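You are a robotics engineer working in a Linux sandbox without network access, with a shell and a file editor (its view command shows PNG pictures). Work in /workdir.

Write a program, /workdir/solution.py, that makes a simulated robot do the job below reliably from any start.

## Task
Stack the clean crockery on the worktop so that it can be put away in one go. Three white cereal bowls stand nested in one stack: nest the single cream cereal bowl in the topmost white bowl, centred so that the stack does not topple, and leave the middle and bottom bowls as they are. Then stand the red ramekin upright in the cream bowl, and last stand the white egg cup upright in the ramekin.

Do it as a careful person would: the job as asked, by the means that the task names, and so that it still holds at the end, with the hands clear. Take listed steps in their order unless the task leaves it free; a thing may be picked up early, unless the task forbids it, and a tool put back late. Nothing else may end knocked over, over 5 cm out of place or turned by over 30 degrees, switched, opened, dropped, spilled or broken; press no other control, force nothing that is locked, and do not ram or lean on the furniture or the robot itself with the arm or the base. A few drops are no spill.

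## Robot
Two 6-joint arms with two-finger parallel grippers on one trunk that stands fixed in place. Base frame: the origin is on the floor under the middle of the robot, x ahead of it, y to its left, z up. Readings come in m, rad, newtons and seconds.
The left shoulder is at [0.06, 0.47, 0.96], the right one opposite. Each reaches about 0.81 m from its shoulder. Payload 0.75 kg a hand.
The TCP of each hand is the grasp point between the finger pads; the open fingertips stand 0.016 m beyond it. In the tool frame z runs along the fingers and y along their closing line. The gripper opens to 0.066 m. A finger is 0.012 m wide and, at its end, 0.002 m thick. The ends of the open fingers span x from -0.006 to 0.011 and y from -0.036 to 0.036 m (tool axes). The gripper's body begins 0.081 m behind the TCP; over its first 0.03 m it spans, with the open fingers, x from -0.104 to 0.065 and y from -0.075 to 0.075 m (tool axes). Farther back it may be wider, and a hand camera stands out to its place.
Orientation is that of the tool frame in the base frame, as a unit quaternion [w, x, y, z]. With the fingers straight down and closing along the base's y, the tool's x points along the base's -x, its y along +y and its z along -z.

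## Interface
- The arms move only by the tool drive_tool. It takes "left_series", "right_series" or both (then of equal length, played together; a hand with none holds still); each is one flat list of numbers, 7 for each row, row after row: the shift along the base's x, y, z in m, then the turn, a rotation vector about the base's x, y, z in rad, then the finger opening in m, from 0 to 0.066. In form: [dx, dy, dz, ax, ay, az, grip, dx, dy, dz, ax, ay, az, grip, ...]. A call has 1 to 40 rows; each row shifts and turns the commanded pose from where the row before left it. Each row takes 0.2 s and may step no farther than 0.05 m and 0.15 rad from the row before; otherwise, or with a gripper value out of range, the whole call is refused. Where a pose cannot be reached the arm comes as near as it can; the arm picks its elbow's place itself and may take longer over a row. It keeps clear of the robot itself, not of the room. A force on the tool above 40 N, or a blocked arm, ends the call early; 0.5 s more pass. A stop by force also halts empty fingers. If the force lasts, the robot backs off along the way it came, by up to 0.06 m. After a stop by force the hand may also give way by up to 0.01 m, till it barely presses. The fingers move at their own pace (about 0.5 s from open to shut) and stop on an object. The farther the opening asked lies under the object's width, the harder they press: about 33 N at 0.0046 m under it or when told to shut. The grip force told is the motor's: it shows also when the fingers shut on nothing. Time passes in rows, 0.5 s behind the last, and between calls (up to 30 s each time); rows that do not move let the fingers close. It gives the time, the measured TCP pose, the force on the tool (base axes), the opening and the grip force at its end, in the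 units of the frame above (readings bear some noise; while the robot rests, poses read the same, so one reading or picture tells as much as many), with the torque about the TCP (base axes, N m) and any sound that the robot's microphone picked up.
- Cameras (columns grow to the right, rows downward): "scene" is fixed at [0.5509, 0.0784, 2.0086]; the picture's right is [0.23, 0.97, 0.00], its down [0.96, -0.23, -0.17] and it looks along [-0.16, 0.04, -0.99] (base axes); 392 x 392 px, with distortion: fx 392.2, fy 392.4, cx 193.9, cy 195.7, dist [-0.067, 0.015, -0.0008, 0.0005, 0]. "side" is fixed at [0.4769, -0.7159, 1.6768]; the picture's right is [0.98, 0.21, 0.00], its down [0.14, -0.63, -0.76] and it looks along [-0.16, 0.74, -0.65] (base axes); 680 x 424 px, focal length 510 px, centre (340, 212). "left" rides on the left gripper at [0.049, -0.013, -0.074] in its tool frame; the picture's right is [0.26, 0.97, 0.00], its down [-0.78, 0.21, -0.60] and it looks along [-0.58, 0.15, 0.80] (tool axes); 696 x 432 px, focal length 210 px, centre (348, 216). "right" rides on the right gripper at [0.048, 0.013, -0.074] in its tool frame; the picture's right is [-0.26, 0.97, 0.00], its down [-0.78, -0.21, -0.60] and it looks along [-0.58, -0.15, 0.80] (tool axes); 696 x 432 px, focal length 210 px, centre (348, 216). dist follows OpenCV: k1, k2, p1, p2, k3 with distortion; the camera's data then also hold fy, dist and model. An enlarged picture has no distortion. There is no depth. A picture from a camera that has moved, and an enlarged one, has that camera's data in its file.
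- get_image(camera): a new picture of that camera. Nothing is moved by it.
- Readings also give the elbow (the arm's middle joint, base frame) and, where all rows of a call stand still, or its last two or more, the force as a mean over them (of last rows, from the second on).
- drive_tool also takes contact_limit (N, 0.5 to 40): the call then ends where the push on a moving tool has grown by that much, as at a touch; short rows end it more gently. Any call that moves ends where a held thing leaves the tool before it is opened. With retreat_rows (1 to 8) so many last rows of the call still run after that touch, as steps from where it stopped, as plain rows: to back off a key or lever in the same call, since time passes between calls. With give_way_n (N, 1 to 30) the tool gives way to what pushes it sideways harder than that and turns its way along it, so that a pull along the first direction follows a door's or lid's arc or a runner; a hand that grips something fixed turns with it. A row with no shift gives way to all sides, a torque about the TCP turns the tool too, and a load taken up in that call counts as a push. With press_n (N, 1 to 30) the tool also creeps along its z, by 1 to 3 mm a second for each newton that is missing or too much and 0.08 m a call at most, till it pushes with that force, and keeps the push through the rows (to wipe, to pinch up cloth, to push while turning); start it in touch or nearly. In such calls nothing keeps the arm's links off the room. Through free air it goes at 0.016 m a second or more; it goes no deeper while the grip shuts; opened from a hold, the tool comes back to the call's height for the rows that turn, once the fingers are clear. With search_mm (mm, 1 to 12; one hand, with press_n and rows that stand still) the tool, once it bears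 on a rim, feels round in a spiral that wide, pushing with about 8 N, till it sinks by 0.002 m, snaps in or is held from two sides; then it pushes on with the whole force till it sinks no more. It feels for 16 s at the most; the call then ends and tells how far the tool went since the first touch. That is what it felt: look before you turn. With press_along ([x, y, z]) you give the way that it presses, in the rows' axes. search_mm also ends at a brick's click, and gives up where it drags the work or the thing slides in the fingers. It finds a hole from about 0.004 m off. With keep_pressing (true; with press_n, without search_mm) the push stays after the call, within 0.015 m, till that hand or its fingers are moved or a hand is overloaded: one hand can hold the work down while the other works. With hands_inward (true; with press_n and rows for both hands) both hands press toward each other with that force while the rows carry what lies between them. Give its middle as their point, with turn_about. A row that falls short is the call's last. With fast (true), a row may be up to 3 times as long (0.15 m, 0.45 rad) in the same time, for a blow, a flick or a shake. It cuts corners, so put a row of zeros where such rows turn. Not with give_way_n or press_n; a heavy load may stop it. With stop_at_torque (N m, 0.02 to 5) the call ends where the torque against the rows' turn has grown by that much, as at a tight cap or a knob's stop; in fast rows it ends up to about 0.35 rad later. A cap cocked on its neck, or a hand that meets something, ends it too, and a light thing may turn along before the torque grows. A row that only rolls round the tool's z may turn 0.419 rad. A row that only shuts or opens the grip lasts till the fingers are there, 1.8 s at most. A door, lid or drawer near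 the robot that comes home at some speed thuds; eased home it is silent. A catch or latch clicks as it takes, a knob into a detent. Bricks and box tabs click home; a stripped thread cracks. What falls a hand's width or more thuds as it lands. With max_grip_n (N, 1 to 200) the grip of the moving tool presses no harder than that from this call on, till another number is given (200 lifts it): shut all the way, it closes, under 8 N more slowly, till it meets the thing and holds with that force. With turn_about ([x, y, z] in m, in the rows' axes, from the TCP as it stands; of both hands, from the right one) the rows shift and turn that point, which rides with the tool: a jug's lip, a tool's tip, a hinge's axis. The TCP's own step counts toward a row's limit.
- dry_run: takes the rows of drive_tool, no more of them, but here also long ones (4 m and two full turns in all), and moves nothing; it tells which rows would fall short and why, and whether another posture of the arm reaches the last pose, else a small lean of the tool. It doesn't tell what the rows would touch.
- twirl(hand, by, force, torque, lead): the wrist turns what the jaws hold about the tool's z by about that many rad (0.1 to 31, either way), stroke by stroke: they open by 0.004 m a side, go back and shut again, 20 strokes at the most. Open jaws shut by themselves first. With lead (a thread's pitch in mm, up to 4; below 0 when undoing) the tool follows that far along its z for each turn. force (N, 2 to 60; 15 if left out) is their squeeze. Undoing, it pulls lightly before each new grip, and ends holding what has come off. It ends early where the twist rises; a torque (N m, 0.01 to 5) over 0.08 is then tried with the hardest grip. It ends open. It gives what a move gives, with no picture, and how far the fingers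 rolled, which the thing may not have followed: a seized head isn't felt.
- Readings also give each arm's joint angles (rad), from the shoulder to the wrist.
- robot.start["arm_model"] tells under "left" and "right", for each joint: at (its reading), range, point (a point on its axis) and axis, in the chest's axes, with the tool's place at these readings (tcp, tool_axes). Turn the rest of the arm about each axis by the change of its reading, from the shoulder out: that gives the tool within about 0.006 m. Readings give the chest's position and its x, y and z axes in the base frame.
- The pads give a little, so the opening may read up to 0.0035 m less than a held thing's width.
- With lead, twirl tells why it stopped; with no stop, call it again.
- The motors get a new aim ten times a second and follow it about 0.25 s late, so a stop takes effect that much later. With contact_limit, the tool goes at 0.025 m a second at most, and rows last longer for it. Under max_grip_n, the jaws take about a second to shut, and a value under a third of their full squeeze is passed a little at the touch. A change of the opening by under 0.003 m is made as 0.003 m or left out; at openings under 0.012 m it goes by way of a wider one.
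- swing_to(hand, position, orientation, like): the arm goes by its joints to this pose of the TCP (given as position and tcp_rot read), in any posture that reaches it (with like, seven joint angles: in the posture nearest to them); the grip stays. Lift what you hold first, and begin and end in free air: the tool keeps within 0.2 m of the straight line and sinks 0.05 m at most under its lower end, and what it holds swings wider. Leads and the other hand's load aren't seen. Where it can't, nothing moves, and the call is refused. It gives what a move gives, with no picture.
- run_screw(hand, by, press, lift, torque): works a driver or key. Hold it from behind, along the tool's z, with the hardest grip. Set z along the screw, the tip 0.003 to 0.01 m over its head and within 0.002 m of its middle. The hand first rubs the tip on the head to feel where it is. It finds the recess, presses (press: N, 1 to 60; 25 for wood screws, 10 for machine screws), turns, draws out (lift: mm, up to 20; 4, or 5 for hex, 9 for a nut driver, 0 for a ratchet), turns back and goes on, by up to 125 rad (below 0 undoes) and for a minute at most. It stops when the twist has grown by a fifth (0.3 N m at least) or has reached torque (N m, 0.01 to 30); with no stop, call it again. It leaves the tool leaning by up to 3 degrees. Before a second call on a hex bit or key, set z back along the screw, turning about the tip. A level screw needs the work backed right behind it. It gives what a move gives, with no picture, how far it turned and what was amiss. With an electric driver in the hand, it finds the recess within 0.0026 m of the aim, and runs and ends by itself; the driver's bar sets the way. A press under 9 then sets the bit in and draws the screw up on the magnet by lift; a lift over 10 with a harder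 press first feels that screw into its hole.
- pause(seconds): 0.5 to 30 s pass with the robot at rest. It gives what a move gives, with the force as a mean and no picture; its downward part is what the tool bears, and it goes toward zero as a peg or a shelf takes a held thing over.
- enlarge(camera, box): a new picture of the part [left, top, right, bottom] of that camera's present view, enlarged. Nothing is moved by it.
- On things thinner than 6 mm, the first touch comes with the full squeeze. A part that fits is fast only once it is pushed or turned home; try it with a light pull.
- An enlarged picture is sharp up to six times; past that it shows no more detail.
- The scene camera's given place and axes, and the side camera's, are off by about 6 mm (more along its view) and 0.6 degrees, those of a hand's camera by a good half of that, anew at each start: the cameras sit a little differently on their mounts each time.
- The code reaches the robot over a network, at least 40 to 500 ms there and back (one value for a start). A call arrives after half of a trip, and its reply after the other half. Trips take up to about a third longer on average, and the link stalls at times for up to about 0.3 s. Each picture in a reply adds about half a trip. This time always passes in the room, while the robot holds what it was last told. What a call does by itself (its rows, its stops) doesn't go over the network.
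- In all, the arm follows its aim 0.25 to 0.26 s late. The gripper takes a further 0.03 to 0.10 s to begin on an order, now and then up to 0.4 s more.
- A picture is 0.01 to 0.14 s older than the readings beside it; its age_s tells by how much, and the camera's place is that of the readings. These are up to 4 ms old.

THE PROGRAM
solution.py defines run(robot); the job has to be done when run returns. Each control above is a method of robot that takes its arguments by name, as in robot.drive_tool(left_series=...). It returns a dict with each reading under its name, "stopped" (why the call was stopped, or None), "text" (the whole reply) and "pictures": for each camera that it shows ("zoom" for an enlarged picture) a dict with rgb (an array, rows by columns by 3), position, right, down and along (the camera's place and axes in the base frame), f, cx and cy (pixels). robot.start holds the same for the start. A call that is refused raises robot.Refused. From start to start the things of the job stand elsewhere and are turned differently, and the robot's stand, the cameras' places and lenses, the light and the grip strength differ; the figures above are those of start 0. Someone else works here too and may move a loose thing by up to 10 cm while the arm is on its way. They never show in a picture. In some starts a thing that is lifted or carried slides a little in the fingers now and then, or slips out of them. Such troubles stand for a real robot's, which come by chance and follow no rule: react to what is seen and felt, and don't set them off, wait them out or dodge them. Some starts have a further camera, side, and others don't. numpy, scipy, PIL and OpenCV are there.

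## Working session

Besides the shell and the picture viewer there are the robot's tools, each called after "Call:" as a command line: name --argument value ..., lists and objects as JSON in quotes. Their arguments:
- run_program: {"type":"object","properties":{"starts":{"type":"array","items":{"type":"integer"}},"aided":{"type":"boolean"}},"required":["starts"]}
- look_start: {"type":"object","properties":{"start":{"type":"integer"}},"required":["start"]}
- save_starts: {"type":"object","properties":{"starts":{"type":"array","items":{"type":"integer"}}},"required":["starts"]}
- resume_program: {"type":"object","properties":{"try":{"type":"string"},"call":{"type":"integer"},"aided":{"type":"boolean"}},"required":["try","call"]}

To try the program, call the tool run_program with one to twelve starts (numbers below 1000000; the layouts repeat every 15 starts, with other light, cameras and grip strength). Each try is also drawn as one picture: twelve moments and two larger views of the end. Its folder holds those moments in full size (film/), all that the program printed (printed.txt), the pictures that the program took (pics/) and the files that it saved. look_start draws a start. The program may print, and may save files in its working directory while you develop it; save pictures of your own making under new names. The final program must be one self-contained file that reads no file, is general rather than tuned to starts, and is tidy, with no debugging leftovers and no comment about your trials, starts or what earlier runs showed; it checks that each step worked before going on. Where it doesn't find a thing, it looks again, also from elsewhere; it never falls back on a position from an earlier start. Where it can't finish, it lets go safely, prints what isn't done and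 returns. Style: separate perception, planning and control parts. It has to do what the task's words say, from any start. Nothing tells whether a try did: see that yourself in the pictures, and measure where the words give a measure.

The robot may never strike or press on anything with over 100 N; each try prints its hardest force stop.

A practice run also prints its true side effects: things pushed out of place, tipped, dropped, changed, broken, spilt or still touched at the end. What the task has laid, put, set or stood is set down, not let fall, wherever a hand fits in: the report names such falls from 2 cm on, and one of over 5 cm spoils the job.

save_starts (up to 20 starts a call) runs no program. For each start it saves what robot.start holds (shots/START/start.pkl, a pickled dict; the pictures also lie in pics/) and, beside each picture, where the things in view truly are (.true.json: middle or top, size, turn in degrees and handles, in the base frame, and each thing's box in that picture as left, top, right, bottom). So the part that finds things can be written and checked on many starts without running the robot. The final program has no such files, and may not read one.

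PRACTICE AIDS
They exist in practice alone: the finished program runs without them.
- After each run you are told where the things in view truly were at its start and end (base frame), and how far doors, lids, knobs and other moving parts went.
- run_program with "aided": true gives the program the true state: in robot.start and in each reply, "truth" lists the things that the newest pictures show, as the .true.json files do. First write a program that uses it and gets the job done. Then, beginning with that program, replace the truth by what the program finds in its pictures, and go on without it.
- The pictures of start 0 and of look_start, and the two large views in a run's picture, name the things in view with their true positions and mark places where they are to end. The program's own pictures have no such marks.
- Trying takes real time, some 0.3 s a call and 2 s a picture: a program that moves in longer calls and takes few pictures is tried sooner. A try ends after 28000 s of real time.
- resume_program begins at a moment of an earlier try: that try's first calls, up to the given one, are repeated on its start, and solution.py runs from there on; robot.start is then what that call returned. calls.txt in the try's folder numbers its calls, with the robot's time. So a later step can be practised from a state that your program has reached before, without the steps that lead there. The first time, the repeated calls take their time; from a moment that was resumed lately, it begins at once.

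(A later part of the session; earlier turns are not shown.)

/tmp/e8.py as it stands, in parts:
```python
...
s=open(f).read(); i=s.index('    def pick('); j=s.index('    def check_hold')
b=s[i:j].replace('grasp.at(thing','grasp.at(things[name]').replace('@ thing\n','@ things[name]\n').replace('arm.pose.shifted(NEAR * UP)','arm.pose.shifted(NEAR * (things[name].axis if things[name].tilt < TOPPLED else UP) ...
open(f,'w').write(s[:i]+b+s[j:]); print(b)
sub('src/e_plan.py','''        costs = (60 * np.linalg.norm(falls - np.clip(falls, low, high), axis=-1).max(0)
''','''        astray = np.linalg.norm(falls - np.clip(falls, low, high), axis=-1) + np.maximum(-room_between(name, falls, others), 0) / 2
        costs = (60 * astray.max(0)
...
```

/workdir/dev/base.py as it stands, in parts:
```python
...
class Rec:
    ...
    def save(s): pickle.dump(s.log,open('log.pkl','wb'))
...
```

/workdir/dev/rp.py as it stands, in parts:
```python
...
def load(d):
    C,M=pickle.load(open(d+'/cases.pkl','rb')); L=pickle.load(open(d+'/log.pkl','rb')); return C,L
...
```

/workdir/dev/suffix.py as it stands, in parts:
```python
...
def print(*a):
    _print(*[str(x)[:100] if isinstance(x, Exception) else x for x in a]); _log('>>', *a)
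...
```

```bash
cd /workdir && python3 -c "
from PIL import Image
import json
fs=['033_right','036_right','038_right','040_right']
ims=[Image.open('runs/034_start1510/pics/%s.png'%f) for f in fs]
W=Image.new('RGB',(696*2,432*2))
for i,im in enumerate(ims): W.paste(im,((i%2)*696,(i//2)*432))
W.save('/tmp/m.png')
for f in ['030_right']+fs+['043_right']:
    d=json.load(open('runs/034_start1510/pics/%s.json'%f)); print(f,{k:d[k] for k in d if k in('position','along','time')})
"
```

```text
030_right {'position': [0.3476, -0.0244, 1.0351], 'along': [0.3095, 0.745, -0.591]}
033_right {'position': [0.3495, -0.0257, 1.0388], 'along': [0.3146, 0.7464, -0.5865]}
036_right {'position': [0.3484, -0.0273, 1.0736], 'along': [0.3134, 0.747, -0.5863]}
038_right {'position': [0.3631, -0.0366, 1.0643], 'along': [0.216, 0.7711, -0.599]}
040_right {'position': [0.3409, -0.0233, 1.0642], 'along': [0.3883, 0.738, -0.5518]}
043_right {'position': [0.3427, -0.0266, 1.0475], 'along': [0.3874, 0.7391, -0.5511]}
```

View /tmp/m.png

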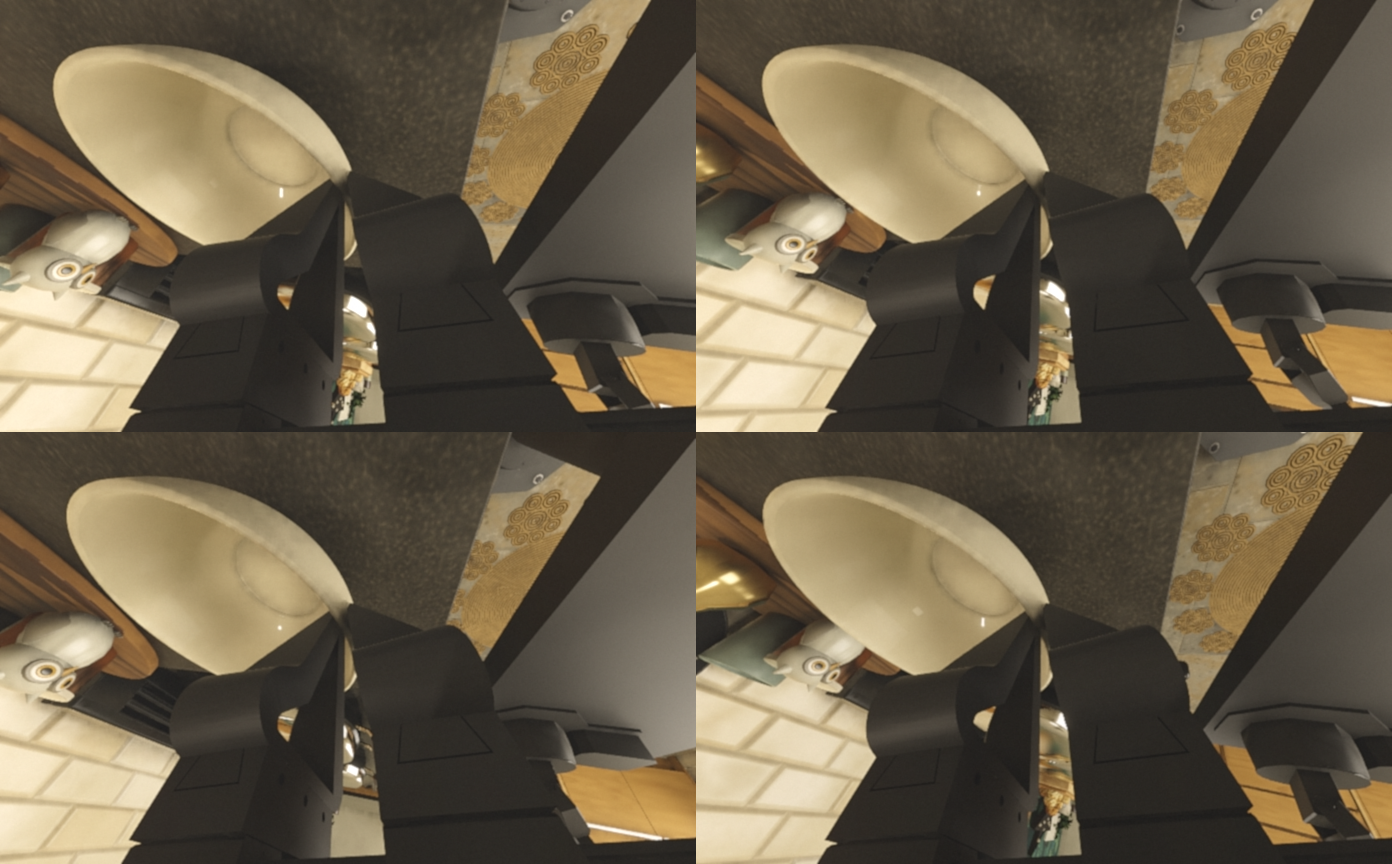

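View /workdir/runs/034_start1510/film/03_59s.png

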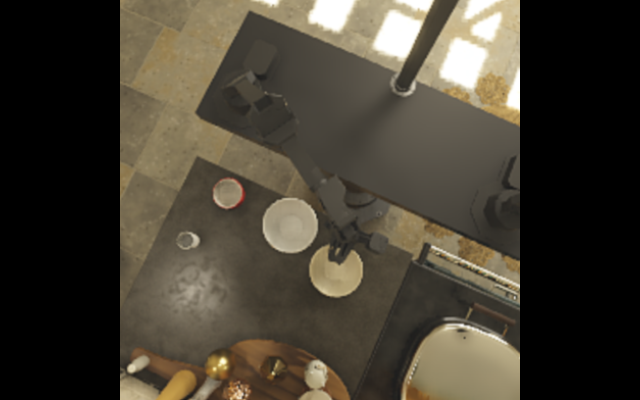

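```bash
cd /workdir && cat > solution.py <<'EOF'
def run(robot):
    s = robot.start
    print(s["text"][:1800])
    m = s.get("arm_model")
    if m: print([j["range"] for j in m["right"]["joints"]] if "joints" in m["right"] else m["right"])
    r = robot.pause(seconds=1.0)
    print(r["text"][:1500])
EOF
```

```text
(no output)
```

Call:
resume_program --try "034_start1510" --call 27

```text
start 1510: the program ran to its end; ended at 66 s after 1 calls; force stops 0; side effects: bowl is still touched; picture: runs/035_start1510/film.png
truly, at the start (base frame, m): cereal bowl middle [0.432, 0.129, 0.944], turned -49.0 degrees; cereal bowl top [0.394, -0.13, 0.967], turned -90.0 degrees; ramekin middle [0.383, -0.344, 0.933], turned 125.0 degrees; bowl top [0.432, 0.129, 0.918], turned -49.0 degrees; egg cup middle [0.557, -0.39, 0.941], turned -103.0 degrees; ramekin top [0.383, -0.344, 0.918], turned 125.0 degrees; cereal bowl middle [0.394, -0.13, 0.993], turned -90.0 degrees; cereal bowl middle [0.394, -0.13, 0.969], turned -90.0 degrees; cereal bowl middle [0.394, -0.13, 0.944], turned -90.0 degrees; right hotplate lid middle [0.617, 0.525, 0.904], turned to -0.0 degrees (shut 0.0, open 88.0)
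truly, at the end (base frame, m): cereal bowl middle [0.45, 0.035, 0.976], turned -48.0 degrees; cereal bowl top [0.394, -0.13, 0.967], turned -90.0 degrees; ramekin middle [0.383, -0.344, 0.933], turned 125.0 degrees; bowl top [0.448, 0.035, 0.95], turned -48.0 degrees; egg cup middle [0.557, -0.39, 0.941], turned -103.0 degrees; ramekin top [0.383, -0.344, 0.918], turned 125.0 degrees; cereal bowl middle [0.394, -0.13, 0.993], turned -90.0 degrees; cereal bowl middle [0.394, -0.13, 0.969], turned -90.0 degrees; cereal bowl middle [0.394, -0.13, 0.944], turned -90.0 degrees; right unit top drawer middle [0.553, -0.147, 0.753], slid to 0.0 (shut 0.0, open 0.42); white china owl middle [0.736, 0.103, 0.978], turned -110.0 degrees; gold pear ornament middle [0.778, -0.007, 0.986], turned -90.0 degrees; right hotplate lid middle [0.617, 0.525, 0.904], turned to -0.0 degrees (shut 0.0, open 88.0); marble salt pot lid middle [0.809, 0.135, 1.003], turned -90.0 degrees; copper salt pot middle [0.809, 0.135, 0.966], turned -90.0 degrees
truly, parts that move: right hotplate lid turns from 0 (shut) to 88 (open) degrees: -0 at the start, -0 to -0 on the way, -0 at the end; right unit top drawer slides from 0 (shut) to 420 (open) mm: 0 at the start, 0 to 0 on the way, 0 at the end
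time: 64.1
left_position: [0.2888, 0.5438, 1.1685]
left_tcp_rot: [0.045, -0.151, 0.987, 0.01]
left_ft_force: [-1.5, -1.2, -0.6]
left_wrist_torque: [-0.01, 0.02, 0.01]
left_finger_gap: 0.0339
left_finger_force: 0.0
left_joint angles: [-0.307, -0.387, 0.0, 1.593, -0.005, 1.845, -0.005]
left_elbow: [0.0049, 0.452, 1.26]
right_position: [0.3762, 0.0366, 1.0181]
right_tcp_rot: [-0.171, 0.705, -0.688, 0.005]
right_ft_force: [-7.5, -14.3, -7.3]
right_wrist_torque: [0.15, 0.13, -0.02]
right_finger_gap: 0.0031
right_finger_force: 32.4
right_joint angles: [1.044, 0.691, 0.0, 0.702, -0.094, 1.419, -0.553]
right_elbow: [0.1792, -0.265, 1.153]
right joints allow a turn about the tool's z of: [3.491, -2.443]
chest position: [0.0001, 0.0002, 0.96]
chest axes: [[1.0, 0.0, 0.0], [0.0, 1.0, 0.0], [0.0, 0.0, 1.0]]
{'at': [0.64263, -0.03176, 0.0, 1.06325, 0.00175, 2.11813, 0.63931], 'range': [[-3.05433, 3.05433], [-1.81514, 1.22173], [0.0, 0.0], [0.03491, 3.10669], [-3.05433, 3.05433], [-1.8326, 2.19911], [-3.05433, 3.05433]], 'point': [[0.06, -0.47, -0.048], [0.06, -0.47, 0.0], [0.06, -0.47, 0.0], [0.1, -0.44, 0.3017], [0.2374, -0.3372, 0.4044], [0.3061, -0.2857, 0.4558], [0.3053, -0.2861, 0.351]], 'axis': [[0.0, 0.0, 1.0], [-0.5993, 0.8005, 0.0], [0.0, 0.0, 0.0], [-0.5993, 0.8005, 0.0], [0.6869, 0.5143, 0.5135], [-0.6001, 0.8, 0.0015], [-0.0074, -0.0037, -1.0]], 'slides': [False, False, False, False, False, False, False], 'tcp': [0.3047, -0.2865, 0.256], 'tool_axes': [[-1.0, -0.0035, 0.0066], [-0.0035, 1.0, -0.0036], [-0.0066, -0.0037, -1.0]]}
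time: 65.7
left_position: [0.2888, 0.5438, 1.1685]
left_tcp_rot: [0.045, -0.151, 0.987, 0.01]
left_ft_force: [-1.1, -0.4, -1.3]
left_mean force: [-1.55, -0.75, -0.66]
left_wrist_torque: [0.03, -0.01, -0.01]
left_finger_gap: 0.0339
left_finger_force: 0.1
left_joint angles: [-0.307, -0.387, 0.0, 1.593, -0.005, 1.845, -0.005]
left_elbow: [0.0049, 0.452, 1.26]
right_position: [0.3762, 0.0367, 1.018]
right_tcp_rot: [-0.171, 0.705, -0.688, 0.005]
right_ft_force: [-7.1, -12.2, -6.9]
right_mean force: [-7.58, -13.44, -7.12]
right_wrist_torque: [0.11, 0.11, -0.04]
right_finger_gap: 0.0031
right_finger_force: 33.0
right_joint angles: [1.044, 0.691, 0.0, 0.702, -0.094, 1.419, -0.553]
right_elbow: [0.1792, -0.265, 1.153]
chest position: [0.0001, 0.0002, 0.96]
chest axes: [[1.0, 0.0, 0.0], [0.0, 1.0, 0.0], [0.0, 0.0, 1.0]]
```

Call:
resume_program --try "034_start1510" --call 29

```text
start 1510: the program ran to its end; ended at 68 s after 1 calls; force stops 1, the hardest at 40 N; side effects: bowl is still touched; picture: runs/036_start1510/film.png
truly, at the start (base frame, m): cereal bowl middle [0.432, 0.129, 0.944], turned -49.0 degrees; cereal bowl top [0.394, -0.13, 0.967], turned -90.0 degrees; ramekin middle [0.383, -0.344, 0.933], turned 125.0 degrees; bowl top [0.432, 0.129, 0.918], turned -49.0 degrees; egg cup middle [0.557, -0.39, 0.941], turned -103.0 degrees; ramekin top [0.383, -0.344, 0.918], turned 125.0 degrees; cereal bowl middle [0.394, -0.13, 0.993], turned -90.0 degrees; cereal bowl middle [0.394, -0.13, 0.969], turned -90.0 degrees; cereal bowl middle [0.394, -0.13, 0.944], turned -90.0 degrees; right hotplate lid middle [0.617, 0.525, 0.904], turned to -0.0 degrees (shut 0.0, open 88.0)
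truly, at the end (base frame, m): cereal bowl middle [0.452, 0.034, 0.955], turned -41.0 degrees; cereal bowl top [0.394, -0.13, 0.967], turned -90.0 degrees; ramekin middle [0.383, -0.344, 0.933], turned 125.0 degrees; bowl top [0.45, 0.033, 0.929], turned -41.0 degrees; egg cup middle [0.557, -0.39, 0.941], turned -103.0 degrees; ramekin top [0.383, -0.344, 0.918], turned 125.0 degrees; cereal bowl middle [0.394, -0.13, 0.993], turned -90.0 degrees; cereal bowl middle [0.394, -0.13, 0.969], turned -90.0 degrees; cereal bowl middle [0.394, -0.13, 0.944], turned -90.0 degrees; white china owl middle [0.736, 0.103, 0.978], turned -110.0 degrees; gold pear ornament middle [0.778, -0.007, 0.986], turned -90.0 degrees; right hotplate lid middle [0.617, 0.525, 0.904], turned to -0.0 degrees (shut 0.0, open 88.0); marble salt pot lid middle [0.809, 0.135, 1.003], turned -90.0 degrees; copper salt pot middle [0.809, 0.135, 0.966], turned -90.0 degrees
truly, parts that move: right hotplate lid turns from 0 (shut) to 88 (open) degrees: -0 at the start, -0 to -0 on the way, -0 at the end
rce: [-0.1, -0.7, -1.3]
left_wrist_torque: [0.08, -0.28, 0.01]
left_finger_gap: 0.0339
left_finger_force: 0.0
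left_joint angles: [-0.307, -0.387, 0.0, 1.592, -0.005, 1.845, -0.005]
left_elbow: [0.0049, 0.452, 1.26]
right_position: [0.3821, 0.0296, 1.0077]
right_tcp_rot: [-0.163, 0.747, -0.644, -0.003]
right_ft_force: [-8.9, -16.2, -7.1]
right_wrist_torque: [0.12, 0.27, 0.05]
right_finger_gap: 0.0031
right_finger_force: 32.4
right_joint angles: [1.012, 0.672, 0.0, 0.766, -0.044, 1.379, -0.703]
right_elbow: [0.1842, -0.272, 1.158]
right joints allow a turn about the tool's z of: [3.665, -2.269]
chest position: [0.0001, 0.0002, 0.96]
chest axes: [[1.0, 0.0, 0.0], [0.0, 1.0, 0.0], [0.0, 0.0, 1.0]]
stops so far: 1, the hardest at 40 N
stopped in row 5 (right hand): the force on the tool passed its limit at 40 N (the readings are from after the stop); the commanded pose is now the measured one
{'at': [0.64263, -0.03176, 0.0, 1.06325, 0.00175, 2.11813, 0.63931], 'range': [[-3.05433, 3.05433], [-1.81514, 1.22173], [0.0, 0.0], [0.03491, 3.10669], [-3.05433, 3.05433], [-1.8326, 2.19911], [-3.05433, 3.05433]], 'point': [[0.06, -0.47, -0.048], [0.06, -0.47, 0.0], [0.06, -0.47, 0.0], [0.1, -0.44, 0.3017], [0.2374, -0.3372, 0.4044], [0.3061, -0.2857, 0.4558], [0.3053, -0.2861, 0.351]], 'axis': [[0.0, 0.0, 1.0], [-0.5993, 0.8005, 0.0], [0.0, 0.0, 0.0], [-0.5993, 0.8005, 0.0], [0.6869, 0.5143, 0.5135], [-0.6001, 0.8, 0.0015], [-0.0074, -0.0037, -1.0]], 'slides': [False, False, False, False, False, False, False], 'tcp': [0.3047, -0.2865, 0.256], 'tool_axes': [[-1.0, -0.0035, 0.0066], [-0.0035, 1.0, -0.0036], [-0.0066, -0.0037, -1.0]]}
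time: 67.9
left_position: [0.2887, 0.5438, 1.1685]
left_tcp_rot: [0.045, -0.151, 0.987, 0.01]
left_ft_force: [0.1, 0.1, -2.0]
left_mean force: [-0.32, -0.18, -1.39]
left_wrist_torque: [0.11, -0.28, -0.01]
left_finger_gap: 0.0339
left_finger_force: 0.1
left_joint angles: [-0.307, -0.387, 0.0, 1.592, -0.005, 1.845, -0.005]
left_elbow: [0.0049, 0.452, 1.26]
right_position: [0.3811, 0.0284, 0.9984]
right_tcp_rot: [-0.156, 0.748, -0.645, -0.002]
right_ft_force: [7.6, 11.4, 1.7]
right_mean force: [9.15, 14.01, 3.72]
right_wrist_torque: [-0.31, 0.53, 0.01]
right_finger_gap: 0.0031
right_finger_force: 33.2
right_joint angles: [1.012, 0.674, 0.0, 0.792, -0.044, 1.367, -0.703]
right_elbow: [0.1839, -0.272, 1.1571]
chest position: [0.0001, 0.0002, 0.96]
chest axes: [[1.0, 0.0, 0.0], [0.0, 1.0, 0.0], [0.0, 0.0, 1.0]]
stops so far: 1, the hardest at 40 N
```

```bash
cd /workdir && cp dev/final_034.py solution.py && sed -n 1,140p src/e_plan.py
```

```text
# ---------------------------------------------------------------- planning

NEAR, HOVER = 0.04, 0.085
YAWS = spins(2, np.radians(np.arange(0, 360, 10)))
LEAST_ROOM, AMPLE_ROOM = 0.017, 0.035
LIFTS = np.array([0.0, 0.004, 0.008])
RELAY_COST = 1.5
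SKIP = 0.08
CLEAR_SIGHT = 0.2
FLATTEST = np.radians(58)
SLANTS = np.radians([0, 20, -20, 40, -40])


@dataclass(frozen=True)
class Grasp:
    """The tool's pose in a thing's frame, and the way by which the fingers come and go."""
    tool: Pose
    way: np.ndarray
    opening: float
    release: float
    droop: np.ndarray
    cost: float

    def turned(self, R):
        return replace(self, tool=Pose(np.zeros(3), R) @ self.tool, way=R @ self.way, droop=R @ self.droop)

    def at(self, thing, distance=0.0):
        """The tool's pose on a thing, drawn back by a distance: first along the way, then upward."""
        along = min(distance, NEAR)
        return (thing @ self.tool.shifted(along * self.way)).shifted((distance - along) * UP)

    def loaded(self, tool):
        """A pose of the tool in the thing's frame, as it will be once the thing hangs in the fingers."""
        return nudged(tool, np.r_[0, 0, 0, -self.droop], tool.outward(FINGER_TIP))


def tool_at(tip, closing, pointing):
    R = np.column_stack([np.cross(closing, pointing), closing, pointing])
    return Pose(tip - R @ FINGER_TIP, R)


def rim_grasps(shape, depths, droop):
    """Pinches of the wall, with the fingers skewed along it as far as its curve leaves them room.
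    depths gives a cost for each depth: deep ones hold best."""
    top = np.argmax(shape.line[:, 1])

    def mid_wall(height):
        faces = (shape.line[:top], shape.line[:top:-1])
        return np.array([np.mean([np.interp(height, f[:, 1], f[:, 0]) for f in faces]), 0, height])

    along = np.array([0.0, 1.0, 0.0])
    for depth, sign, skew in itertools.product(depths, (1, -1), np.radians(np.arange(-50, 51, 10))):
        tip = mid_wall(shape.height - depth)
        way = unit(mid_wall(shape.height - 0.004) - tip)
        tool = tool_at(tip + 0.3 * depth * np.tan(skew) * along, sign * np.cross(along, way),
                       np.sin(skew) * along - np.cos(skew) * way)
        rooms = {opening: shape.distance(tool.outward(hand_skin(opening))).min() for opening in (0.034, 0.018)}
        cost = 3 * skew ** 2 + depths[depth] + 300 * max(0.012 - rooms[0.034], 0)
        for opening, extra in ((0.034, 0), (0.018, 2)):
            if rooms[opening] > 0.004:
                yield Grasp(tool, way, opening, 0.014, -droop * along, cost + extra)


def cup_grasps(shape, depth):
    """Grasps across the cup, with the fingers leaning by various angles. The flattest are for a cup that lies."""
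    for lean in np.radians(np.arange(-90, 91, 5)):
        pointing = np.array([np.sin(lean), 0, -np.cos(lean)])
        tip = np.array([0.006 * np.sin(lean), 0, shape.height - depth * max(0.4 + 0.6 * np.cos(lean), 0.74)])
        way = UP if abs(lean) < FLATTEST else -pointing
        yield Grasp(tool_at(tip, np.array([0.0, 1.0, 0.0]), pointing), way, OPEN, 0.064, np.zeros(3), 1.2 * lean ** 2)


def wheel_grasps(shape, depth):
    """Grasps of a thing that lies on its side, between its foot and its rim."""
    for closing in (UP, -UP):
        pointing = np.array([-1.0, 0.0, 0.0])
        tool = tool_at(np.array([shape.radius - depth, 0, shape.height / 2]), closing, pointing)
        yield Grasp(tool, -pointing, OPEN, 0.064, np.zeros(3), 1.0)


GRASPS = {
    BOWL: [*rim_grasps(SHAPES[BOWL], {0.021: 0.0, 0.018: 0.8, 0.015: 4.0}, np.radians(4.5))],
    RAMEKIN: [*rim_grasps(SHAPES[RAMEKIN], {0.026: 0.0, 0.022: 0.7, 0.018: 1.8, 0.015: 4.0}, np.radians(-2)),
              *wheel_grasps(SHAPES[RAMEKIN], 0.026)],
    EGG_CUP: [*cup_grasps(SHAPES[EGG_CUP], 0.022)],
}


def grip_depth(name, tool):
    """How far below a thing's rim the fingertips are, for a pose of the tool in its frame."""
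    return SHAPES[name].height - tool.outward(FINGER_TIP)[2]


def clearance(points, things):
    """Distance of each point from the worktop and the things."""
    room = points[..., 2] - WORKTOP
    for name, pose in things.items():
        room = np.minimum(room, SHAPES[name].distance(pose.inward(points)))
    return room


def crowding(room, least, ample):
    """0 with ample room, rising to 4 with the least that will do, infinite below that."""
    share = np.min((room - least) / (ample - least), axis=-1)
    return np.where(share >= 0, 4 * np.maximum(1 - share, 0) ** 2, np.inf)


@functools.cache
def sight_costs(arm, name):
    """For each grasp, how poorly the hand's camera sees the held thing, and the pile under it."""
    shape, view, under = SHAPES[name], arm.field_of_view, ORDER[:ORDER.index(name)][::-1][:2]
    depths = 0.05 + np.cumsum([SEAT_HEIGHT[n] for n in under])
    poses = {name: Pose(np.zeros(3)), **{n: Pose(-depth * UP) for n, depth in zip(under, depths)}}
    costs = []
    for grasp in GRASPS[name]:
        camera = grasp.loaded(grasp.tool) @ arm.mount
        edges = np.concatenate([poses[n].outward(outline_of(n, camera, poses, 0.008).points) for n in under])
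        rim, pile = (view.shows(view.pixels(camera.inward(points)))
                     for points in (circle(shape.radius, shape.height, 72), edges))
        steepness = np.arcsin(unit(camera.p - shape.height * UP)[2]) / np.radians(35)
        flat, partial, hidden = np.maximum(1 - np.array([steepness, rim.mean() / 0.5, pile.sum() / 28]), 0)
        costs.append((1350 * shape.radius ** 2 * (flat ** 2 + 1.5 * partial), 12 * hidden ** 2))
    return np.array(costs)


def round_about(thing, tool):
    """Positions and orientations of the tool at each yaw about a thing's axis."""
    return thing.outward(YAWS @ tool.p), thing.R @ YAWS @ tool.R


def reach_costs(arm, p, R, lifts):
    """The strain of tool poses and of these lifts from them, with the lean that each needs against the lean allowed."""
    flatness = np.arccos(np.clip(-R[:, 2, 2], -1, 1)) / FLATTEST
    cost = np.where(flatness < 1, 4 * flatness ** 10, np.inf)
    p, R = arm.as_read_many(p, R)
    for weight, lift, allowed in [(1.0, 0.0, 0.025)] + [(0.3, *entry) for entry in lifts]:
        lean = arm.kinematics.lean_needed(p + lift, R)
        excess = np.linalg.norm(lean, axis=1) / allowed
        cost += weight * arm.kinematics.strain(p + lift, turn(lean) @ R) + np.where(excess < 5, excess ** 2, np.inf)
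    return cost
```

```bash
cd /workdir && cmp solution.py dev/final_034.py && python3 -c "
from PIL import Image
W=Image.new('RGB',(1280,1800))
for i,s in enumerate((1500,1501,1511)):
    W.paste(Image.open('runs/034_start%d/film.png'%s).crop((0,0,1280,600)),(0,600*i))
W.save('/tmp/m.png')"
```

```text
(no output)
```

View /tmp/m.png

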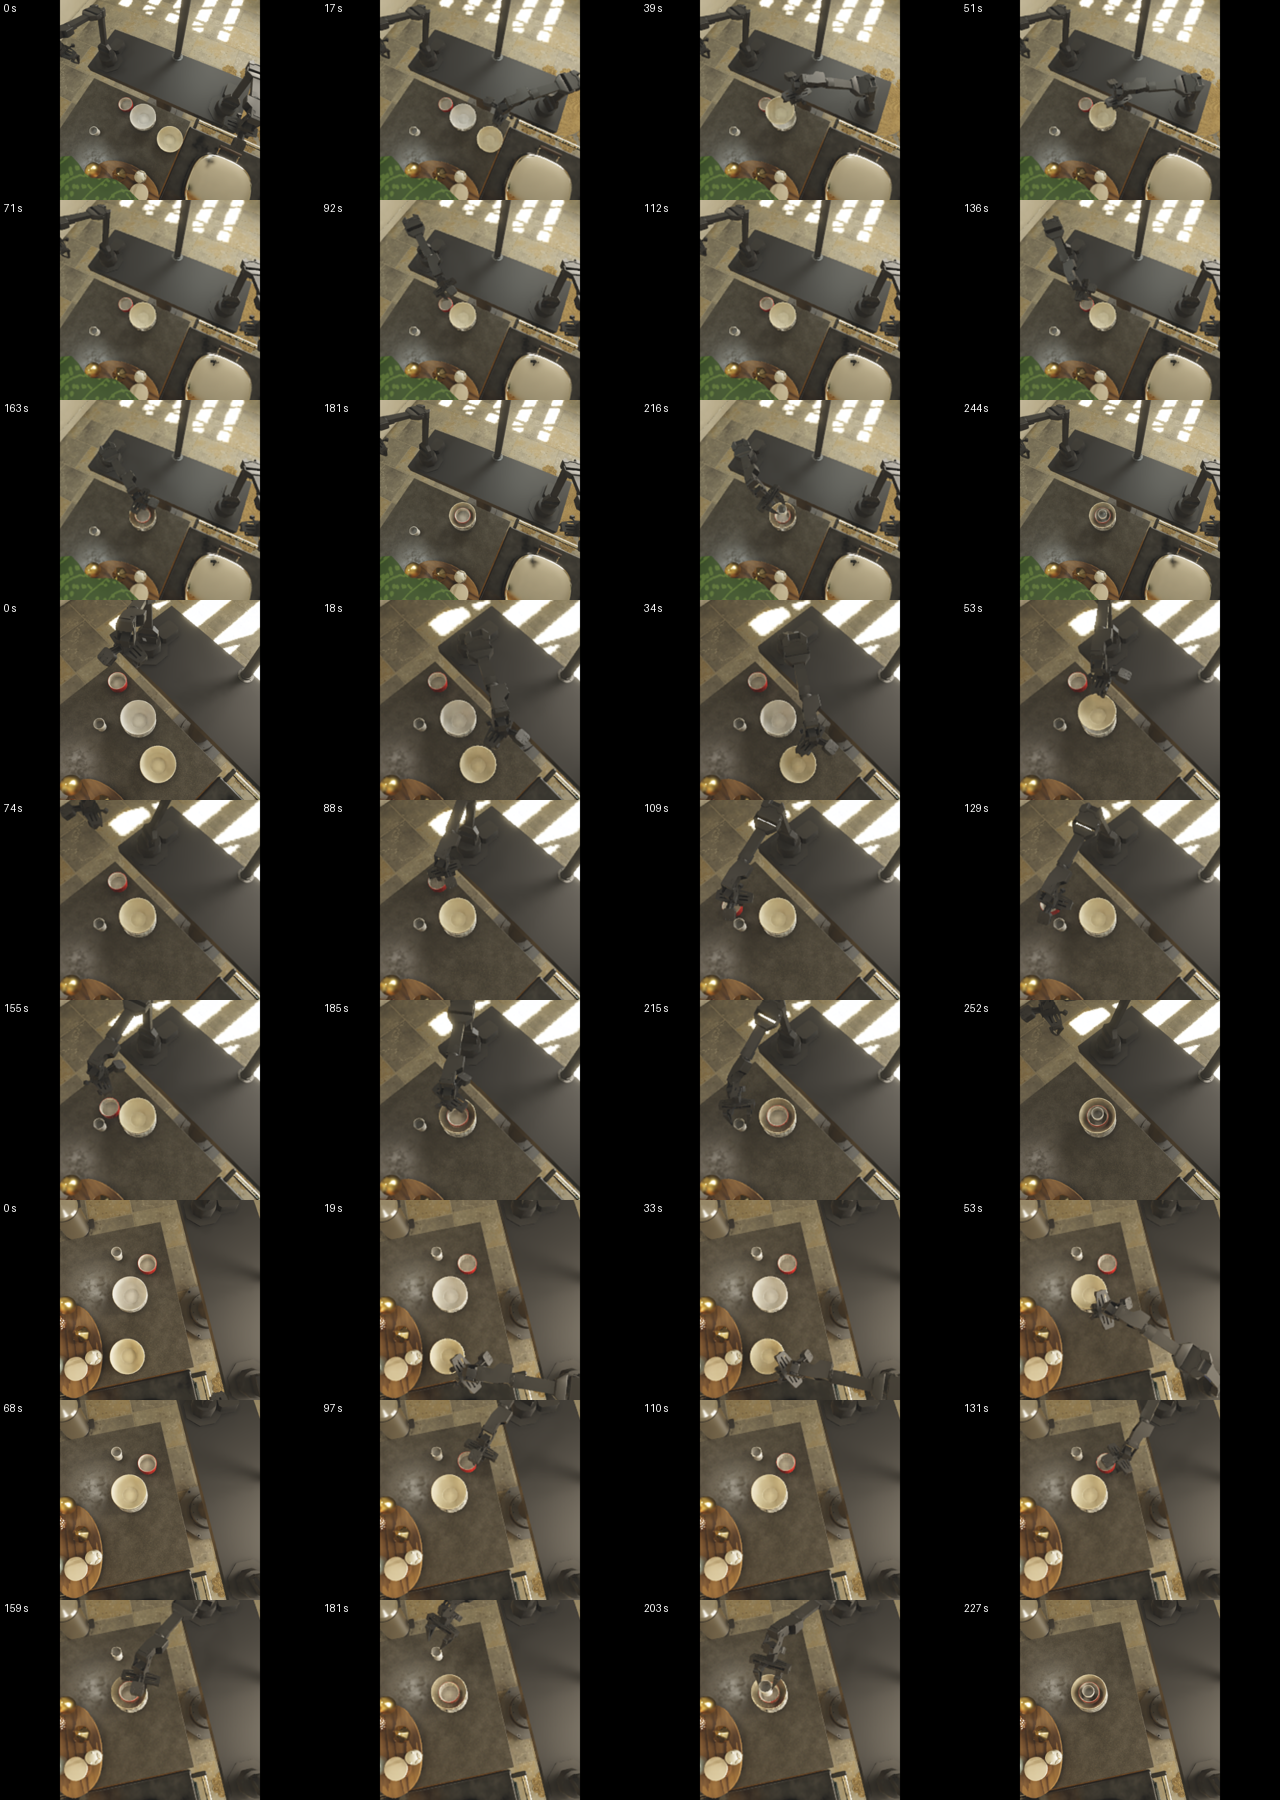

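Call:
run_program --starts '[1512,1513,1514,1515,1516,1517,1518,1519,1520,1521,1522,1523]'

```text
start 1512: the program ran to its end; ended at 235 s after 104 calls; force stops 0; side effects: none; picture: runs/037_start1512/film.png
truly, at the start (base frame, m): cereal bowl middle [0.41, 0.232, 0.944], turned 54.0 degrees; cereal bowl top [0.39, -0.015, 0.967], turned -90.0 degrees; ramekin middle [0.326, -0.232, 0.933], turned 171.0 degrees; bowl top [0.41, 0.232, 0.918], turned 54.0 degrees; egg cup middle [0.549, -0.18, 0.941], turned 103.0 degrees; ramekin top [0.326, -0.232, 0.918], turned 171.0 degrees; right hotplate lid middle [0.567, 0.725, 0.904], turned to -0.0 degrees (shut 0.0, open 88.0)
truly, at the end (base frame, m): cereal bowl middle [0.389, -0.014, 1.018], turned -47.0 degrees; cereal bowl top [0.39, -0.015, 0.967], turned -90.0 degrees; ramekin middle [0.389, -0.014, 1.022], turned -176.0 degrees; bowl top [0.389, -0.014, 0.992], turned -47.0 degrees; egg cup middle [0.388, -0.01, 1.038], turned 123.0 degrees; ramekin top [0.389, -0.014, 1.007], turned -176.0 degrees; right hotplate lid middle [0.567, 0.725, 0.904], turned to -0.0 degrees (shut 0.0, open 88.0)
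truly, parts that move: right hotplate lid turns from 0 (shut) to 88 (open) degrees: -0 at the start, -0 to -0 on the way, -0 at the end; right unit top drawer slides from 0 (shut) to 420 (open) mm: 0 at the start, 0 to 0 on the way, 0 at the end; salt mill head turns from 0 (shut) to 360 (open) degrees: 0 at the start, 0 to 0 on the way, 0 at the end
Setback: the cream bowl is not where it was
Done: all is stacked.

start 1513: the program ran to its end; ended at 216 s after 119 calls; force stops 0; side effects: none; picture: runs/037_start1513/film.png
truly, at the start (base frame, m): cereal bowl middle [0.517, 0.062, 0.944], turned 131.0 degrees; cereal bowl top [0.39, -0.16, 0.967], turned -90.0 degrees; ramekin middle [0.358, -0.313, 0.933], turned 66.0 degrees; bowl top [0.517, 0.062, 0.918], turned 131.0 degrees; egg cup middle [0.537, -0.321, 0.941], turned 45.0 degrees; ramekin top [0.358, -0.313, 0.918], turned 66.0 degrees; cereal bowl middle [0.39, -0.16, 0.993], turned -90.0 degrees; cereal bowl middle [0.39, -0.16, 0.969], turned -90.0 degrees; cereal bowl middle [0.39, -0.16, 0.944], turned -90.0 degrees; right hotplate lid middle [0.567, 0.575, 0.904], turned to -0.0 degrees (shut 0.0, open 88.0)
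truly, at the end (base frame, m): cereal bowl middle [0.391, -0.16, 1.018], turned 119.0 degrees; cereal bowl top [0.39, -0.16, 0.967], turned -90.0 degrees; ramekin middle [0.39, -0.16, 1.022], turned 45.0 degrees; bowl top [0.391, -0.16, 0.992], turned 119.0 degrees; egg cup middle [0.389, -0.161, 1.038], turned 90.0 degrees; ramekin top [0.39, -0.16, 1.007], turned 45.0 degrees; right hotplate lid middle [0.567, 0.575, 0.904], turned to -0.0 degrees (shut 0.0, open 88.0); cereal bowl middle [0.39, -0.16, 0.993], turned -90.0 degrees
truly, parts that move: right hotplate lid turns from 0 (shut) to 88 (open) degrees: -0 at the start, -0 to -0 on the way, -0 at the end; salt mill head turns from 0 (shut) to 360 (open) degrees: 0 at the start, 0 to 0 on the way, 0 at the end
Done: all is stacked.

start 1514: the program ran to its end; ended at 210 s after 107 calls; force stops 0; side effects: none; picture: runs/037_start1514/film.png
truly, at the start (base frame, m): cereal bowl middle [0.512, 0.136, 0.944], turned 16.0 degrees; cereal bowl top [0.355, -0.13, 0.967], turned -90.0 degrees; ramekin middle [0.394, -0.265, 0.933], turned -94.0 degrees; bowl top [0.512, 0.136, 0.918], turned 16.0 degrees; egg cup middle [0.573, -0.26, 0.941], turned 152.0 degrees; ramekin top [0.394, -0.265, 0.918], turned -94.0 degrees; right hotplate lid middle [0.567, 0.525, 0.904], turned to -0.0 degrees (shut 0.0, open 88.0); cereal bowl middle [0.355, -0.13, 0.993], turned -90.0 degrees; cereal bowl middle [0.355, -0.13, 0.969], turned -90.0 degrees; cereal bowl middle [0.355, -0.13, 0.944], turned -90.0 degrees
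truly, at the end (base frame, m): cereal bowl middle [0.355, -0.13, 1.018], turned -25.0 degrees; cereal bowl top [0.355, -0.13, 0.967], turned -90.0 degrees; ramekin middle [0.355, -0.13, 1.022], turned -132.0 degrees; bowl top [0.355, -0.13, 0.992], turned -25.0 degrees; egg cup middle [0.356, -0.129, 1.038], turned -170.0 degrees; ramekin top [0.354, -0.13, 1.007], turned -132.0 degrees; right hotplate lid middle [0.567, 0.525, 0.904], turned to -0.0 degrees (shut 0.0, open 88.0)
truly, parts that move: right hotplate lid turns from 0 (shut) to 88 (open) degrees: -0 at the start, -0 to -0 on the way, -0 at the end; salt mill head turns from 0 (shut) to 360 (open) degrees: 0 at the start, 0 to 0 on the way, 0 at the end
Setback: the cream bowl is not where it was
Done: all is stacked.

start 1515: the program ran to its end; ended at 220 s after 109 calls; force stops 0; side effects: none; picture: runs/037_start1515/film.png
truly, at the start (base frame, m): cereal bowl middle [0.433, 0.213, 0.944], turned -107.0 degrees; cereal bowl top [0.39, 0.02, 0.967], turned -90.0 degrees; ramekin middle [0.35, -0.132, 0.933], turned -156.0 degrees; bowl top [0.433, 0.213, 0.918], turned -107.0 degrees; egg cup middle [0.585, -0.216, 0.941], turned 155.0 degrees; ramekin top [0.35, -0.132, 0.918], turned -156.0 degrees; right hotplate lid middle [0.567, 0.575, 0.904], turned to -0.0 degrees (shut 0.0, open 88.0)
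truly, at the end (base frame, m): cereal bowl middle [0.389, 0.023, 1.018], turned -140.0 degrees; cereal bowl top [0.39, 0.02, 0.967], turned -90.0 degrees; ramekin middle [0.39, 0.024, 1.022], turned -128.0 degrees; bowl top [0.389, 0.023, 0.992], turned -140.0 degrees; egg cup middle [0.388, 0.022, 1.038], turned 177.0 degrees; ramekin top [0.39, 0.024, 1.007], turned -128.0 degrees; right hotplate lid middle [0.567, 0.575, 0.904], turned to -0.0 degrees (shut 0.0, open 88.0)
truly, parts that move: right hotplate lid turns from 0 (shut) to 88 (open) degrees: -0 at the start, -0 to -0 on the way, -0 at the end; right unit top drawer slides from 0 (shut) to 420 (open) mm: 0 at the start, 0 to 0 on the way, 0 at the end; right unit middle drawer slides from 0 (shut) to 420 (open) mm: 0 at the start, 0 to 0 on the way, 0 at the end; salt mill head turns from 0 (shut) to 360 (open) degrees: 0 at the start, 0 to 0 on the way, 0 at the end
Setback: the cream bowl is not where it was
Done: all is stacked.

start 1516: the program ran to its end; ended at 167 s after 99 calls; force stops 0; side effects: none; picture: runs/037_start1516/film.png
truly, at the start (base frame, m): cereal bowl middle [0.456, 0.029, 0.944], turned -73.0 degrees; cereal bowl top [0.39, -0.164, 0.967], turned -90.0 degrees; ramekin middle [0.335, -0.385, 0.933], turned 156.0 degrees; bowl top [0.456, 0.029, 0.918], turned -73.0 degrees; egg cup middle [0.528, -0.273, 0.941], turned -173.0 degrees; ramekin top [0.335, -0.385, 0.918], turned 156.0 degrees; cereal bowl middle [0.39, -0.164, 0.993], turned -90.0 degrees; cereal bowl middle [0.39, -0.164, 0.969], turned -90.0 degrees; cereal bowl middle [0.39, -0.164, 0.944], turned -90.0 degrees; right hotplate lid middle [0.567, 0.525, 0.904], turned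 to -0.0 degrees (shut 0.0, open 88.0)
truly, at the end (base frame, m): cereal bowl middle [0.39, -0.166, 1.018], turned -54.0 degrees; cereal bowl top [0.39, -0.164, 0.967], turned -90.0 degrees; ramekin middle [0.389, -0.166, 1.022], turned -174.0 degrees; bowl top [0.39, -0.166, 0.992], turned -54.0 degrees; egg cup middle [0.387, -0.165, 1.038], turned -148.0 degrees; ramekin top [0.389, -0.166, 1.007], turned -174.0 degrees; right hotplate lid middle [0.567, 0.525, 0.904], turned to -0.0 degrees (shut 0.0, open 88.0); cereal bowl middle [0.39, -0.164, 0.993], turned -90.0 degrees; cereal bowl middle [0.39, -0.164, 0.969], turned -90.0 degrees
truly, parts that move: right hotplate lid turns from 0 (shut) to 88 (open) degrees: -0 at the start, -0 to -0 on the way, -0 at the end; right unit top drawer slides from 0 (shut) to 420 (open) mm: 0 at the start, 0 to 0 on the way, 0 at the end; salt mill head turns from 0 (shut) to 360 (open) degrees: 0 at the start, 0 to 0 on the way, 0 at the end
Done: all is stacked.

start 1517: the program ran to its end; ended at 254 s after 139 calls; force stops 0; side effects: none; picture: runs/037_start1517/film.png
truly, at the start (base frame, m): cereal bowl middle [0.469, 0.066, 0.944], turned -102.0 degrees; cereal bowl top [0.44, -0.19, 0.967], turned -90.0 degrees; ramekin middle [0.478, -0.34, 0.933], turned 101.0 degrees; bowl top [0.469, 0.066, 0.918], turned -102.0 degrees; egg cup middle [0.622, -0.258, 0.941], turned 96.0 degrees; ramekin top [0.478, -0.34, 0.918], turned 101.0 degrees; cereal bowl middle [0.44, -0.19, 0.993], turned -90.0 degrees; cereal bowl middle [0.44, -0.19, 0.969], turned -90.0 degrees; cereal bowl middle [0.44, -0.19, 0.944], turned -90.0 degrees; right hotplate lid middle [0.617, 0.575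, 0.904], turned to -0.0 degrees (shut 0.0, open 88.0)
truly, at the end (base frame, m): cereal bowl middle [0.441, -0.19, 1.018], turned -116.0 degrees; cereal bowl top [0.44, -0.19, 0.967], turned -90.0 degrees; ramekin middle [0.441, -0.19, 1.022], turned 54.0 degrees; bowl top [0.441, -0.19, 0.992], turned -116.0 degrees; egg cup middle [0.442, -0.188, 1.038], turned 106.0 degrees; ramekin top [0.441, -0.19, 1.007], turned 54.0 degrees; cereal bowl middle [0.44, -0.19, 0.993], turned -90.0 degrees; right hotplate lid middle [0.617, 0.575, 0.904], turned to -0.0 degrees (shut 0.0, open 88.0); cereal bowl middle [0.44, -0.19, 0.969], turned -90.0 degrees; cereal bowl middle [0.44, -0.19, 0.944], turned -90.0 degrees
truly, parts that move: right hotplate lid turns from 0 (shut) to 88 (open) degrees: -0 at the start, -0 to -0 on the way, -0 at the end; right unit top drawer slides from 0 (shut) to 420 (open) mm: 0 at the start, 0 to 0 on the way, 0 at the end; salt mill head turns from 0 (shut) to 360 (open) degrees: 0 at the start, 0 to 0 on the way, 0 at the end
Setback: the cream bowl is not where it was
Setback: right arm: stopped in row 9 (right hand): the held thing left the tool; the commanded pose is now the measured one
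Done: all is stacked.

start 1518: the program ran to its end; ended at 222 s after 128 calls; force stops 0; side effects: none; picture: runs/037_start1518/film.png
truly, at the start (base frame, m): cereal bowl middle [0.62, 0.135, 0.944], turned -157.0 degrees; cereal bowl top [0.551, -0.13, 0.967], turned -90.0 degrees; ramekin middle [0.411, -0.314, 0.933], turned -179.0 degrees; bowl top [0.62, 0.135, 0.918], turned -157.0 degrees; egg cup middle [0.646, -0.313, 0.941], turned -80.0 degrees; ramekin top [0.411, -0.314, 0.918], turned -179.0 degrees; right hotplate lid middle [0.667, 0.525, 0.904], turned to -0.0 degrees (shut 0.0, open 88.0)
truly, at the end (base frame, m): cereal bowl middle [0.551, -0.131, 1.018], turned -178.0 degrees; cereal bowl top [0.551, -0.13, 0.967], turned -90.0 degrees; ramekin middle [0.55, -0.132, 1.022], turned -161.0 degrees; bowl top [0.551, -0.131, 0.992], turned -178.0 degrees; egg cup middle [0.553, -0.125, 1.038], turned -59.0 degrees; ramekin top [0.55, -0.132, 1.007], turned -161.0 degrees
truly, parts that move: right hotplate lid turns from 0 (shut) to 88 (open) degrees: -0 at the start, -0 to -0 on the way, -0 at the end; right unit top drawer slides from 0 (shut) to 420 (open) mm: 0 at the start, 0 to 0 on the way, 0 at the end; salt mill head turns from 0 (shut) to 360 (open) degrees: 0 at the start, 0 to 0 on the way, 0 at the end
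Done: all is stacked.

start 1519: the program ran to its end; ended at 181 s after 105 calls; force stops 0; side effects: none; picture: runs/037_start1519/film.png
truly, at the start (base frame, m): cereal bowl middle [0.38, 0.169, 0.944], turned -85.0 degrees; cereal bowl top [0.349, -0.08, 0.967], turned -90.0 degrees; ramekin middle [0.319, -0.333, 0.933], turned 136.0 degrees; bowl top [0.38, 0.169, 0.918], turned -85.0 degrees; egg cup middle [0.517, -0.269, 0.941], turned 171.0 degrees; ramekin top [0.319, -0.333, 0.918], turned 136.0 degrees; right hotplate lid middle [0.567, 0.575, 0.904], turned to -0.0 degrees (shut 0.0, open 88.0); cereal bowl middle [0.349, -0.08, 0.993], turned -90.0 degrees; cereal bowl middle [0.349, -0.08, 0.969], turned -90.0 degrees; cereal bowl middle [0.349, -0.08, 0.944], turned -90.0 degrees
truly, at the end (base frame, m): cereal bowl middle [0.349, -0.08, 1.018], turned -124.0 degrees; cereal bowl top [0.349, -0.08, 0.967], turned -90.0 degrees; ramekin middle [0.349, -0.079, 1.022], turned -146.0 degrees; bowl top [0.349, -0.08, 0.992], turned -124.0 degrees; egg cup middle [0.347, -0.079, 1.038], turned -169.0 degrees; ramekin top [0.349, -0.079, 1.007], turned -146.0 degrees; right hotplate lid middle [0.567, 0.575, 0.904], turned to -0.0 degrees (shut 0.0, open 88.0)
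truly, parts that move: right hotplate lid turns from 0 (shut) to 88 (open) degrees: -0 at the start, -0 to -0 on the way, -0 at the end; salt mill head turns from 0 (shut) to 360 (open) degrees: 0 at the start, 0 to 0 on the way, 0 at the end
Setback: the cream bowl is not where it was
Done: all is stacked.

start 1520: the program ran to its end; ended at 173 s after 99 calls; force stops 0; side effects: none; picture: runs/037_start1520/film.png
truly, at the start (base frame, m): cereal bowl middle [0.472, 0.166, 0.944], turned 4.0 degrees; cereal bowl top [0.423, -0.03, 0.967], turned -90.0 degrees; ramekin middle [0.349, -0.268, 0.933], turned 63.0 degrees; bowl top [0.472, 0.166, 0.918], turned 4.0 degrees; egg cup middle [0.606, -0.161, 0.941], turned 97.0 degrees; ramekin top [0.349, -0.268, 0.918], turned 63.0 degrees; right hotplate lid middle [0.567, 0.625, 0.904], turned to -0.0 degrees (shut 0.0, open 88.0)
truly, at the end (base frame, m): cereal bowl middle [0.423, -0.029, 1.018], turned -35.0 degrees; cereal bowl top [0.423, -0.03, 0.967], turned -90.0 degrees; ramekin middle [0.423, -0.029, 1.022], turned 83.0 degrees; bowl top [0.423, -0.029, 0.992], turned -35.0 degrees; egg cup middle [0.424, -0.026, 1.038], turned 117.0 degrees; ramekin top [0.423, -0.028, 1.007], turned 83.0 degrees; right hotplate lid middle [0.567, 0.625, 0.904], turned to -0.0 degrees (shut 0.0, open 88.0)
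truly, parts that move: right hotplate lid turns from 0 (shut) to 88 (open) degrees: -0 at the start, -0 to -0 on the way, -0 at the end
Done: all is stacked.

start 1521: the program ran to its end; ended at 160 s after 99 calls; force stops 0; side effects: none; picture: runs/037_start1521/film.png
truly, at the start (base frame, m): cereal bowl middle [0.498, -0.007, 0.944], turned 139.0 degrees; cereal bowl top [0.44, -0.212, 0.967], turned -90.0 degrees; ramekin middle [0.379, -0.402, 0.933], turned 175.0 degrees; bowl top [0.498, -0.007, 0.918], turned 139.0 degrees; egg cup middle [0.487, -0.392, 0.941], turned -129.0 degrees; ramekin top [0.379, -0.402, 0.918], turned 175.0 degrees; cereal bowl middle [0.44, -0.212, 0.993], turned -90.0 degrees; cereal bowl middle [0.44, -0.212, 0.969], turned -90.0 degrees; cereal bowl middle [0.44, -0.212, 0.944], turned -90.0 degrees; right hotplate lid middle [0.617, 0.575, 0.904], turned to -0.0 degrees (shut 0.0, open 88.0)
truly, at the end (base frame, m): cereal bowl middle [0.441, -0.212, 1.018], turned 130.0 degrees; cereal bowl top [0.44, -0.212, 0.967], turned -90.0 degrees; ramekin middle [0.441, -0.212, 1.022], turned 143.0 degrees; bowl top [0.441, -0.212, 0.992], turned 130.0 degrees; egg cup middle [0.443, -0.212, 1.038], turned -109.0 degrees; ramekin top [0.441, -0.212, 1.007], turned 143.0 degrees; cereal bowl middle [0.44, -0.212, 0.993], turned -90.0 degrees; cereal bowl middle [0.44, -0.212, 0.969], turned -90.0 degrees; right hotplate lid middle [0.617, 0.575, 0.904], turned to -0.0 degrees (shut 0.0, open 88.0); cereal bowl middle [0.44, -0.212, 0.944], turned -90.0 degrees
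truly, parts that move: right hotplate lid turns from 0 (shut) to 88 (open) degrees: -0 at the start, -0 to -0 on the way, -0 at the end; right unit top drawer slides from 0 (shut) to 420 (open) mm: 0 at the start, 0 to 0 on the way, 0 at the end
Done: all is stacked.

start 1522: the program ran to its end; ended at 257 s after 139 calls; force stops 0; side effects: none; picture: runs/037_start1522/film.png
truly, at the start (base frame, m): cereal bowl middle [0.5, 0.261, 0.944], turned -108.0 degrees; cereal bowl top [0.39, 0.027, 0.967], turned -90.0 degrees; ramekin middle [0.333, -0.202, 0.933], turned 47.0 degrees; bowl top [0.5, 0.261, 0.918], turned -108.0 degrees; egg cup middle [0.512, -0.034, 0.941], turned 66.0 degrees; ramekin top [0.333, -0.202, 0.918], turned 47.0 degrees; right hotplate lid middle [0.567, 0.625, 0.904], turned to -0.0 degrees (shut 0.0, open 88.0)
truly, at the end (base frame, m): cereal bowl middle [0.389, 0.028, 1.018], turned -132.0 degrees; cereal bowl top [0.39, 0.027, 0.967], turned -90.0 degrees; ramekin middle [0.39, 0.028, 1.022], turned 48.0 degrees; bowl top [0.389, 0.028, 0.992], turned -132.0 degrees; egg cup middle [0.39, 0.028, 1.038], turned 69.0 degrees; ramekin top [0.39, 0.029, 1.007], turned 48.0 degrees; right hotplate lid middle [0.567, 0.625, 0.904], turned to -0.0 degrees (shut 0.0, open 88.0)
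truly, parts that move: right hotplate lid turns from 0 (shut) to 88 (open) degrees: -0 at the start, -0 to -0 on the way, -0 at the end; salt mill head turns from 0 (shut) to 360 (open) degrees: 0 at the start, 0 to 0 on the way, 0 at the end
Setback: the cream bowl has slid down the fingers
Setback: the cream bowl is not where it was
Done: all is stacked.

start 1523: the program ran to its end; ended at 209 s after 106 calls; force stops 0; side effects: none; picture: runs/037_start1523/film.png
truly, at the start (base frame, m): cereal bowl middle [0.523, 0.262, 0.944], turned 25.0 degrees; cereal bowl top [0.35, 0.07, 0.967], turned -90.0 degrees; ramekin middle [0.323, -0.197, 0.933], turned -52.0 degrees; bowl top [0.523, 0.262, 0.918], turned 25.0 degrees; egg cup middle [0.442, -0.067, 0.941], turned -172.0 degrees; ramekin top [0.323, -0.197, 0.918], turned -52.0 degrees; cereal bowl middle [0.35, 0.07, 0.993], turned -90.0 degrees; cereal bowl middle [0.35, 0.07, 0.969], turned -90.0 degrees; cereal bowl middle [0.35, 0.07, 0.944], turned -90.0 degrees
truly, at the end (base frame, m): cereal bowl middle [0.351, 0.071, 1.018], turned -6.0 degrees; cereal bowl top [0.35, 0.07, 0.967], turned -90.0 degrees; ramekin middle [0.351, 0.07, 1.022], turned -29.0 degrees; bowl top [0.351, 0.071, 0.992], turned -6.0 degrees; egg cup middle [0.351, 0.072, 1.038], turned -155.0 degrees; ramekin top [0.351, 0.07, 1.007], turned -29.0 degrees; right hotplate lid middle [0.567, 0.725, 0.904], turned to -0.0 degrees (shut 0.0, open 88.0)
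truly, parts that move: right hotplate lid turns from 0 (shut) to 88 (open) degrees: -0 at the start, -0 to -0 on the way, -0 at the end; right unit top drawer slides from 0 (shut) to 420 (open) mm: 0 at the start, 0 to 0 on the way, 0 at the end; salt mill head turns from 0 (shut) to 360 (open) degrees: 0 at the start, 0 to 0 on the way, 0 at the end
Setback: the ramekin is not where it was
Done: all is stacked.
```

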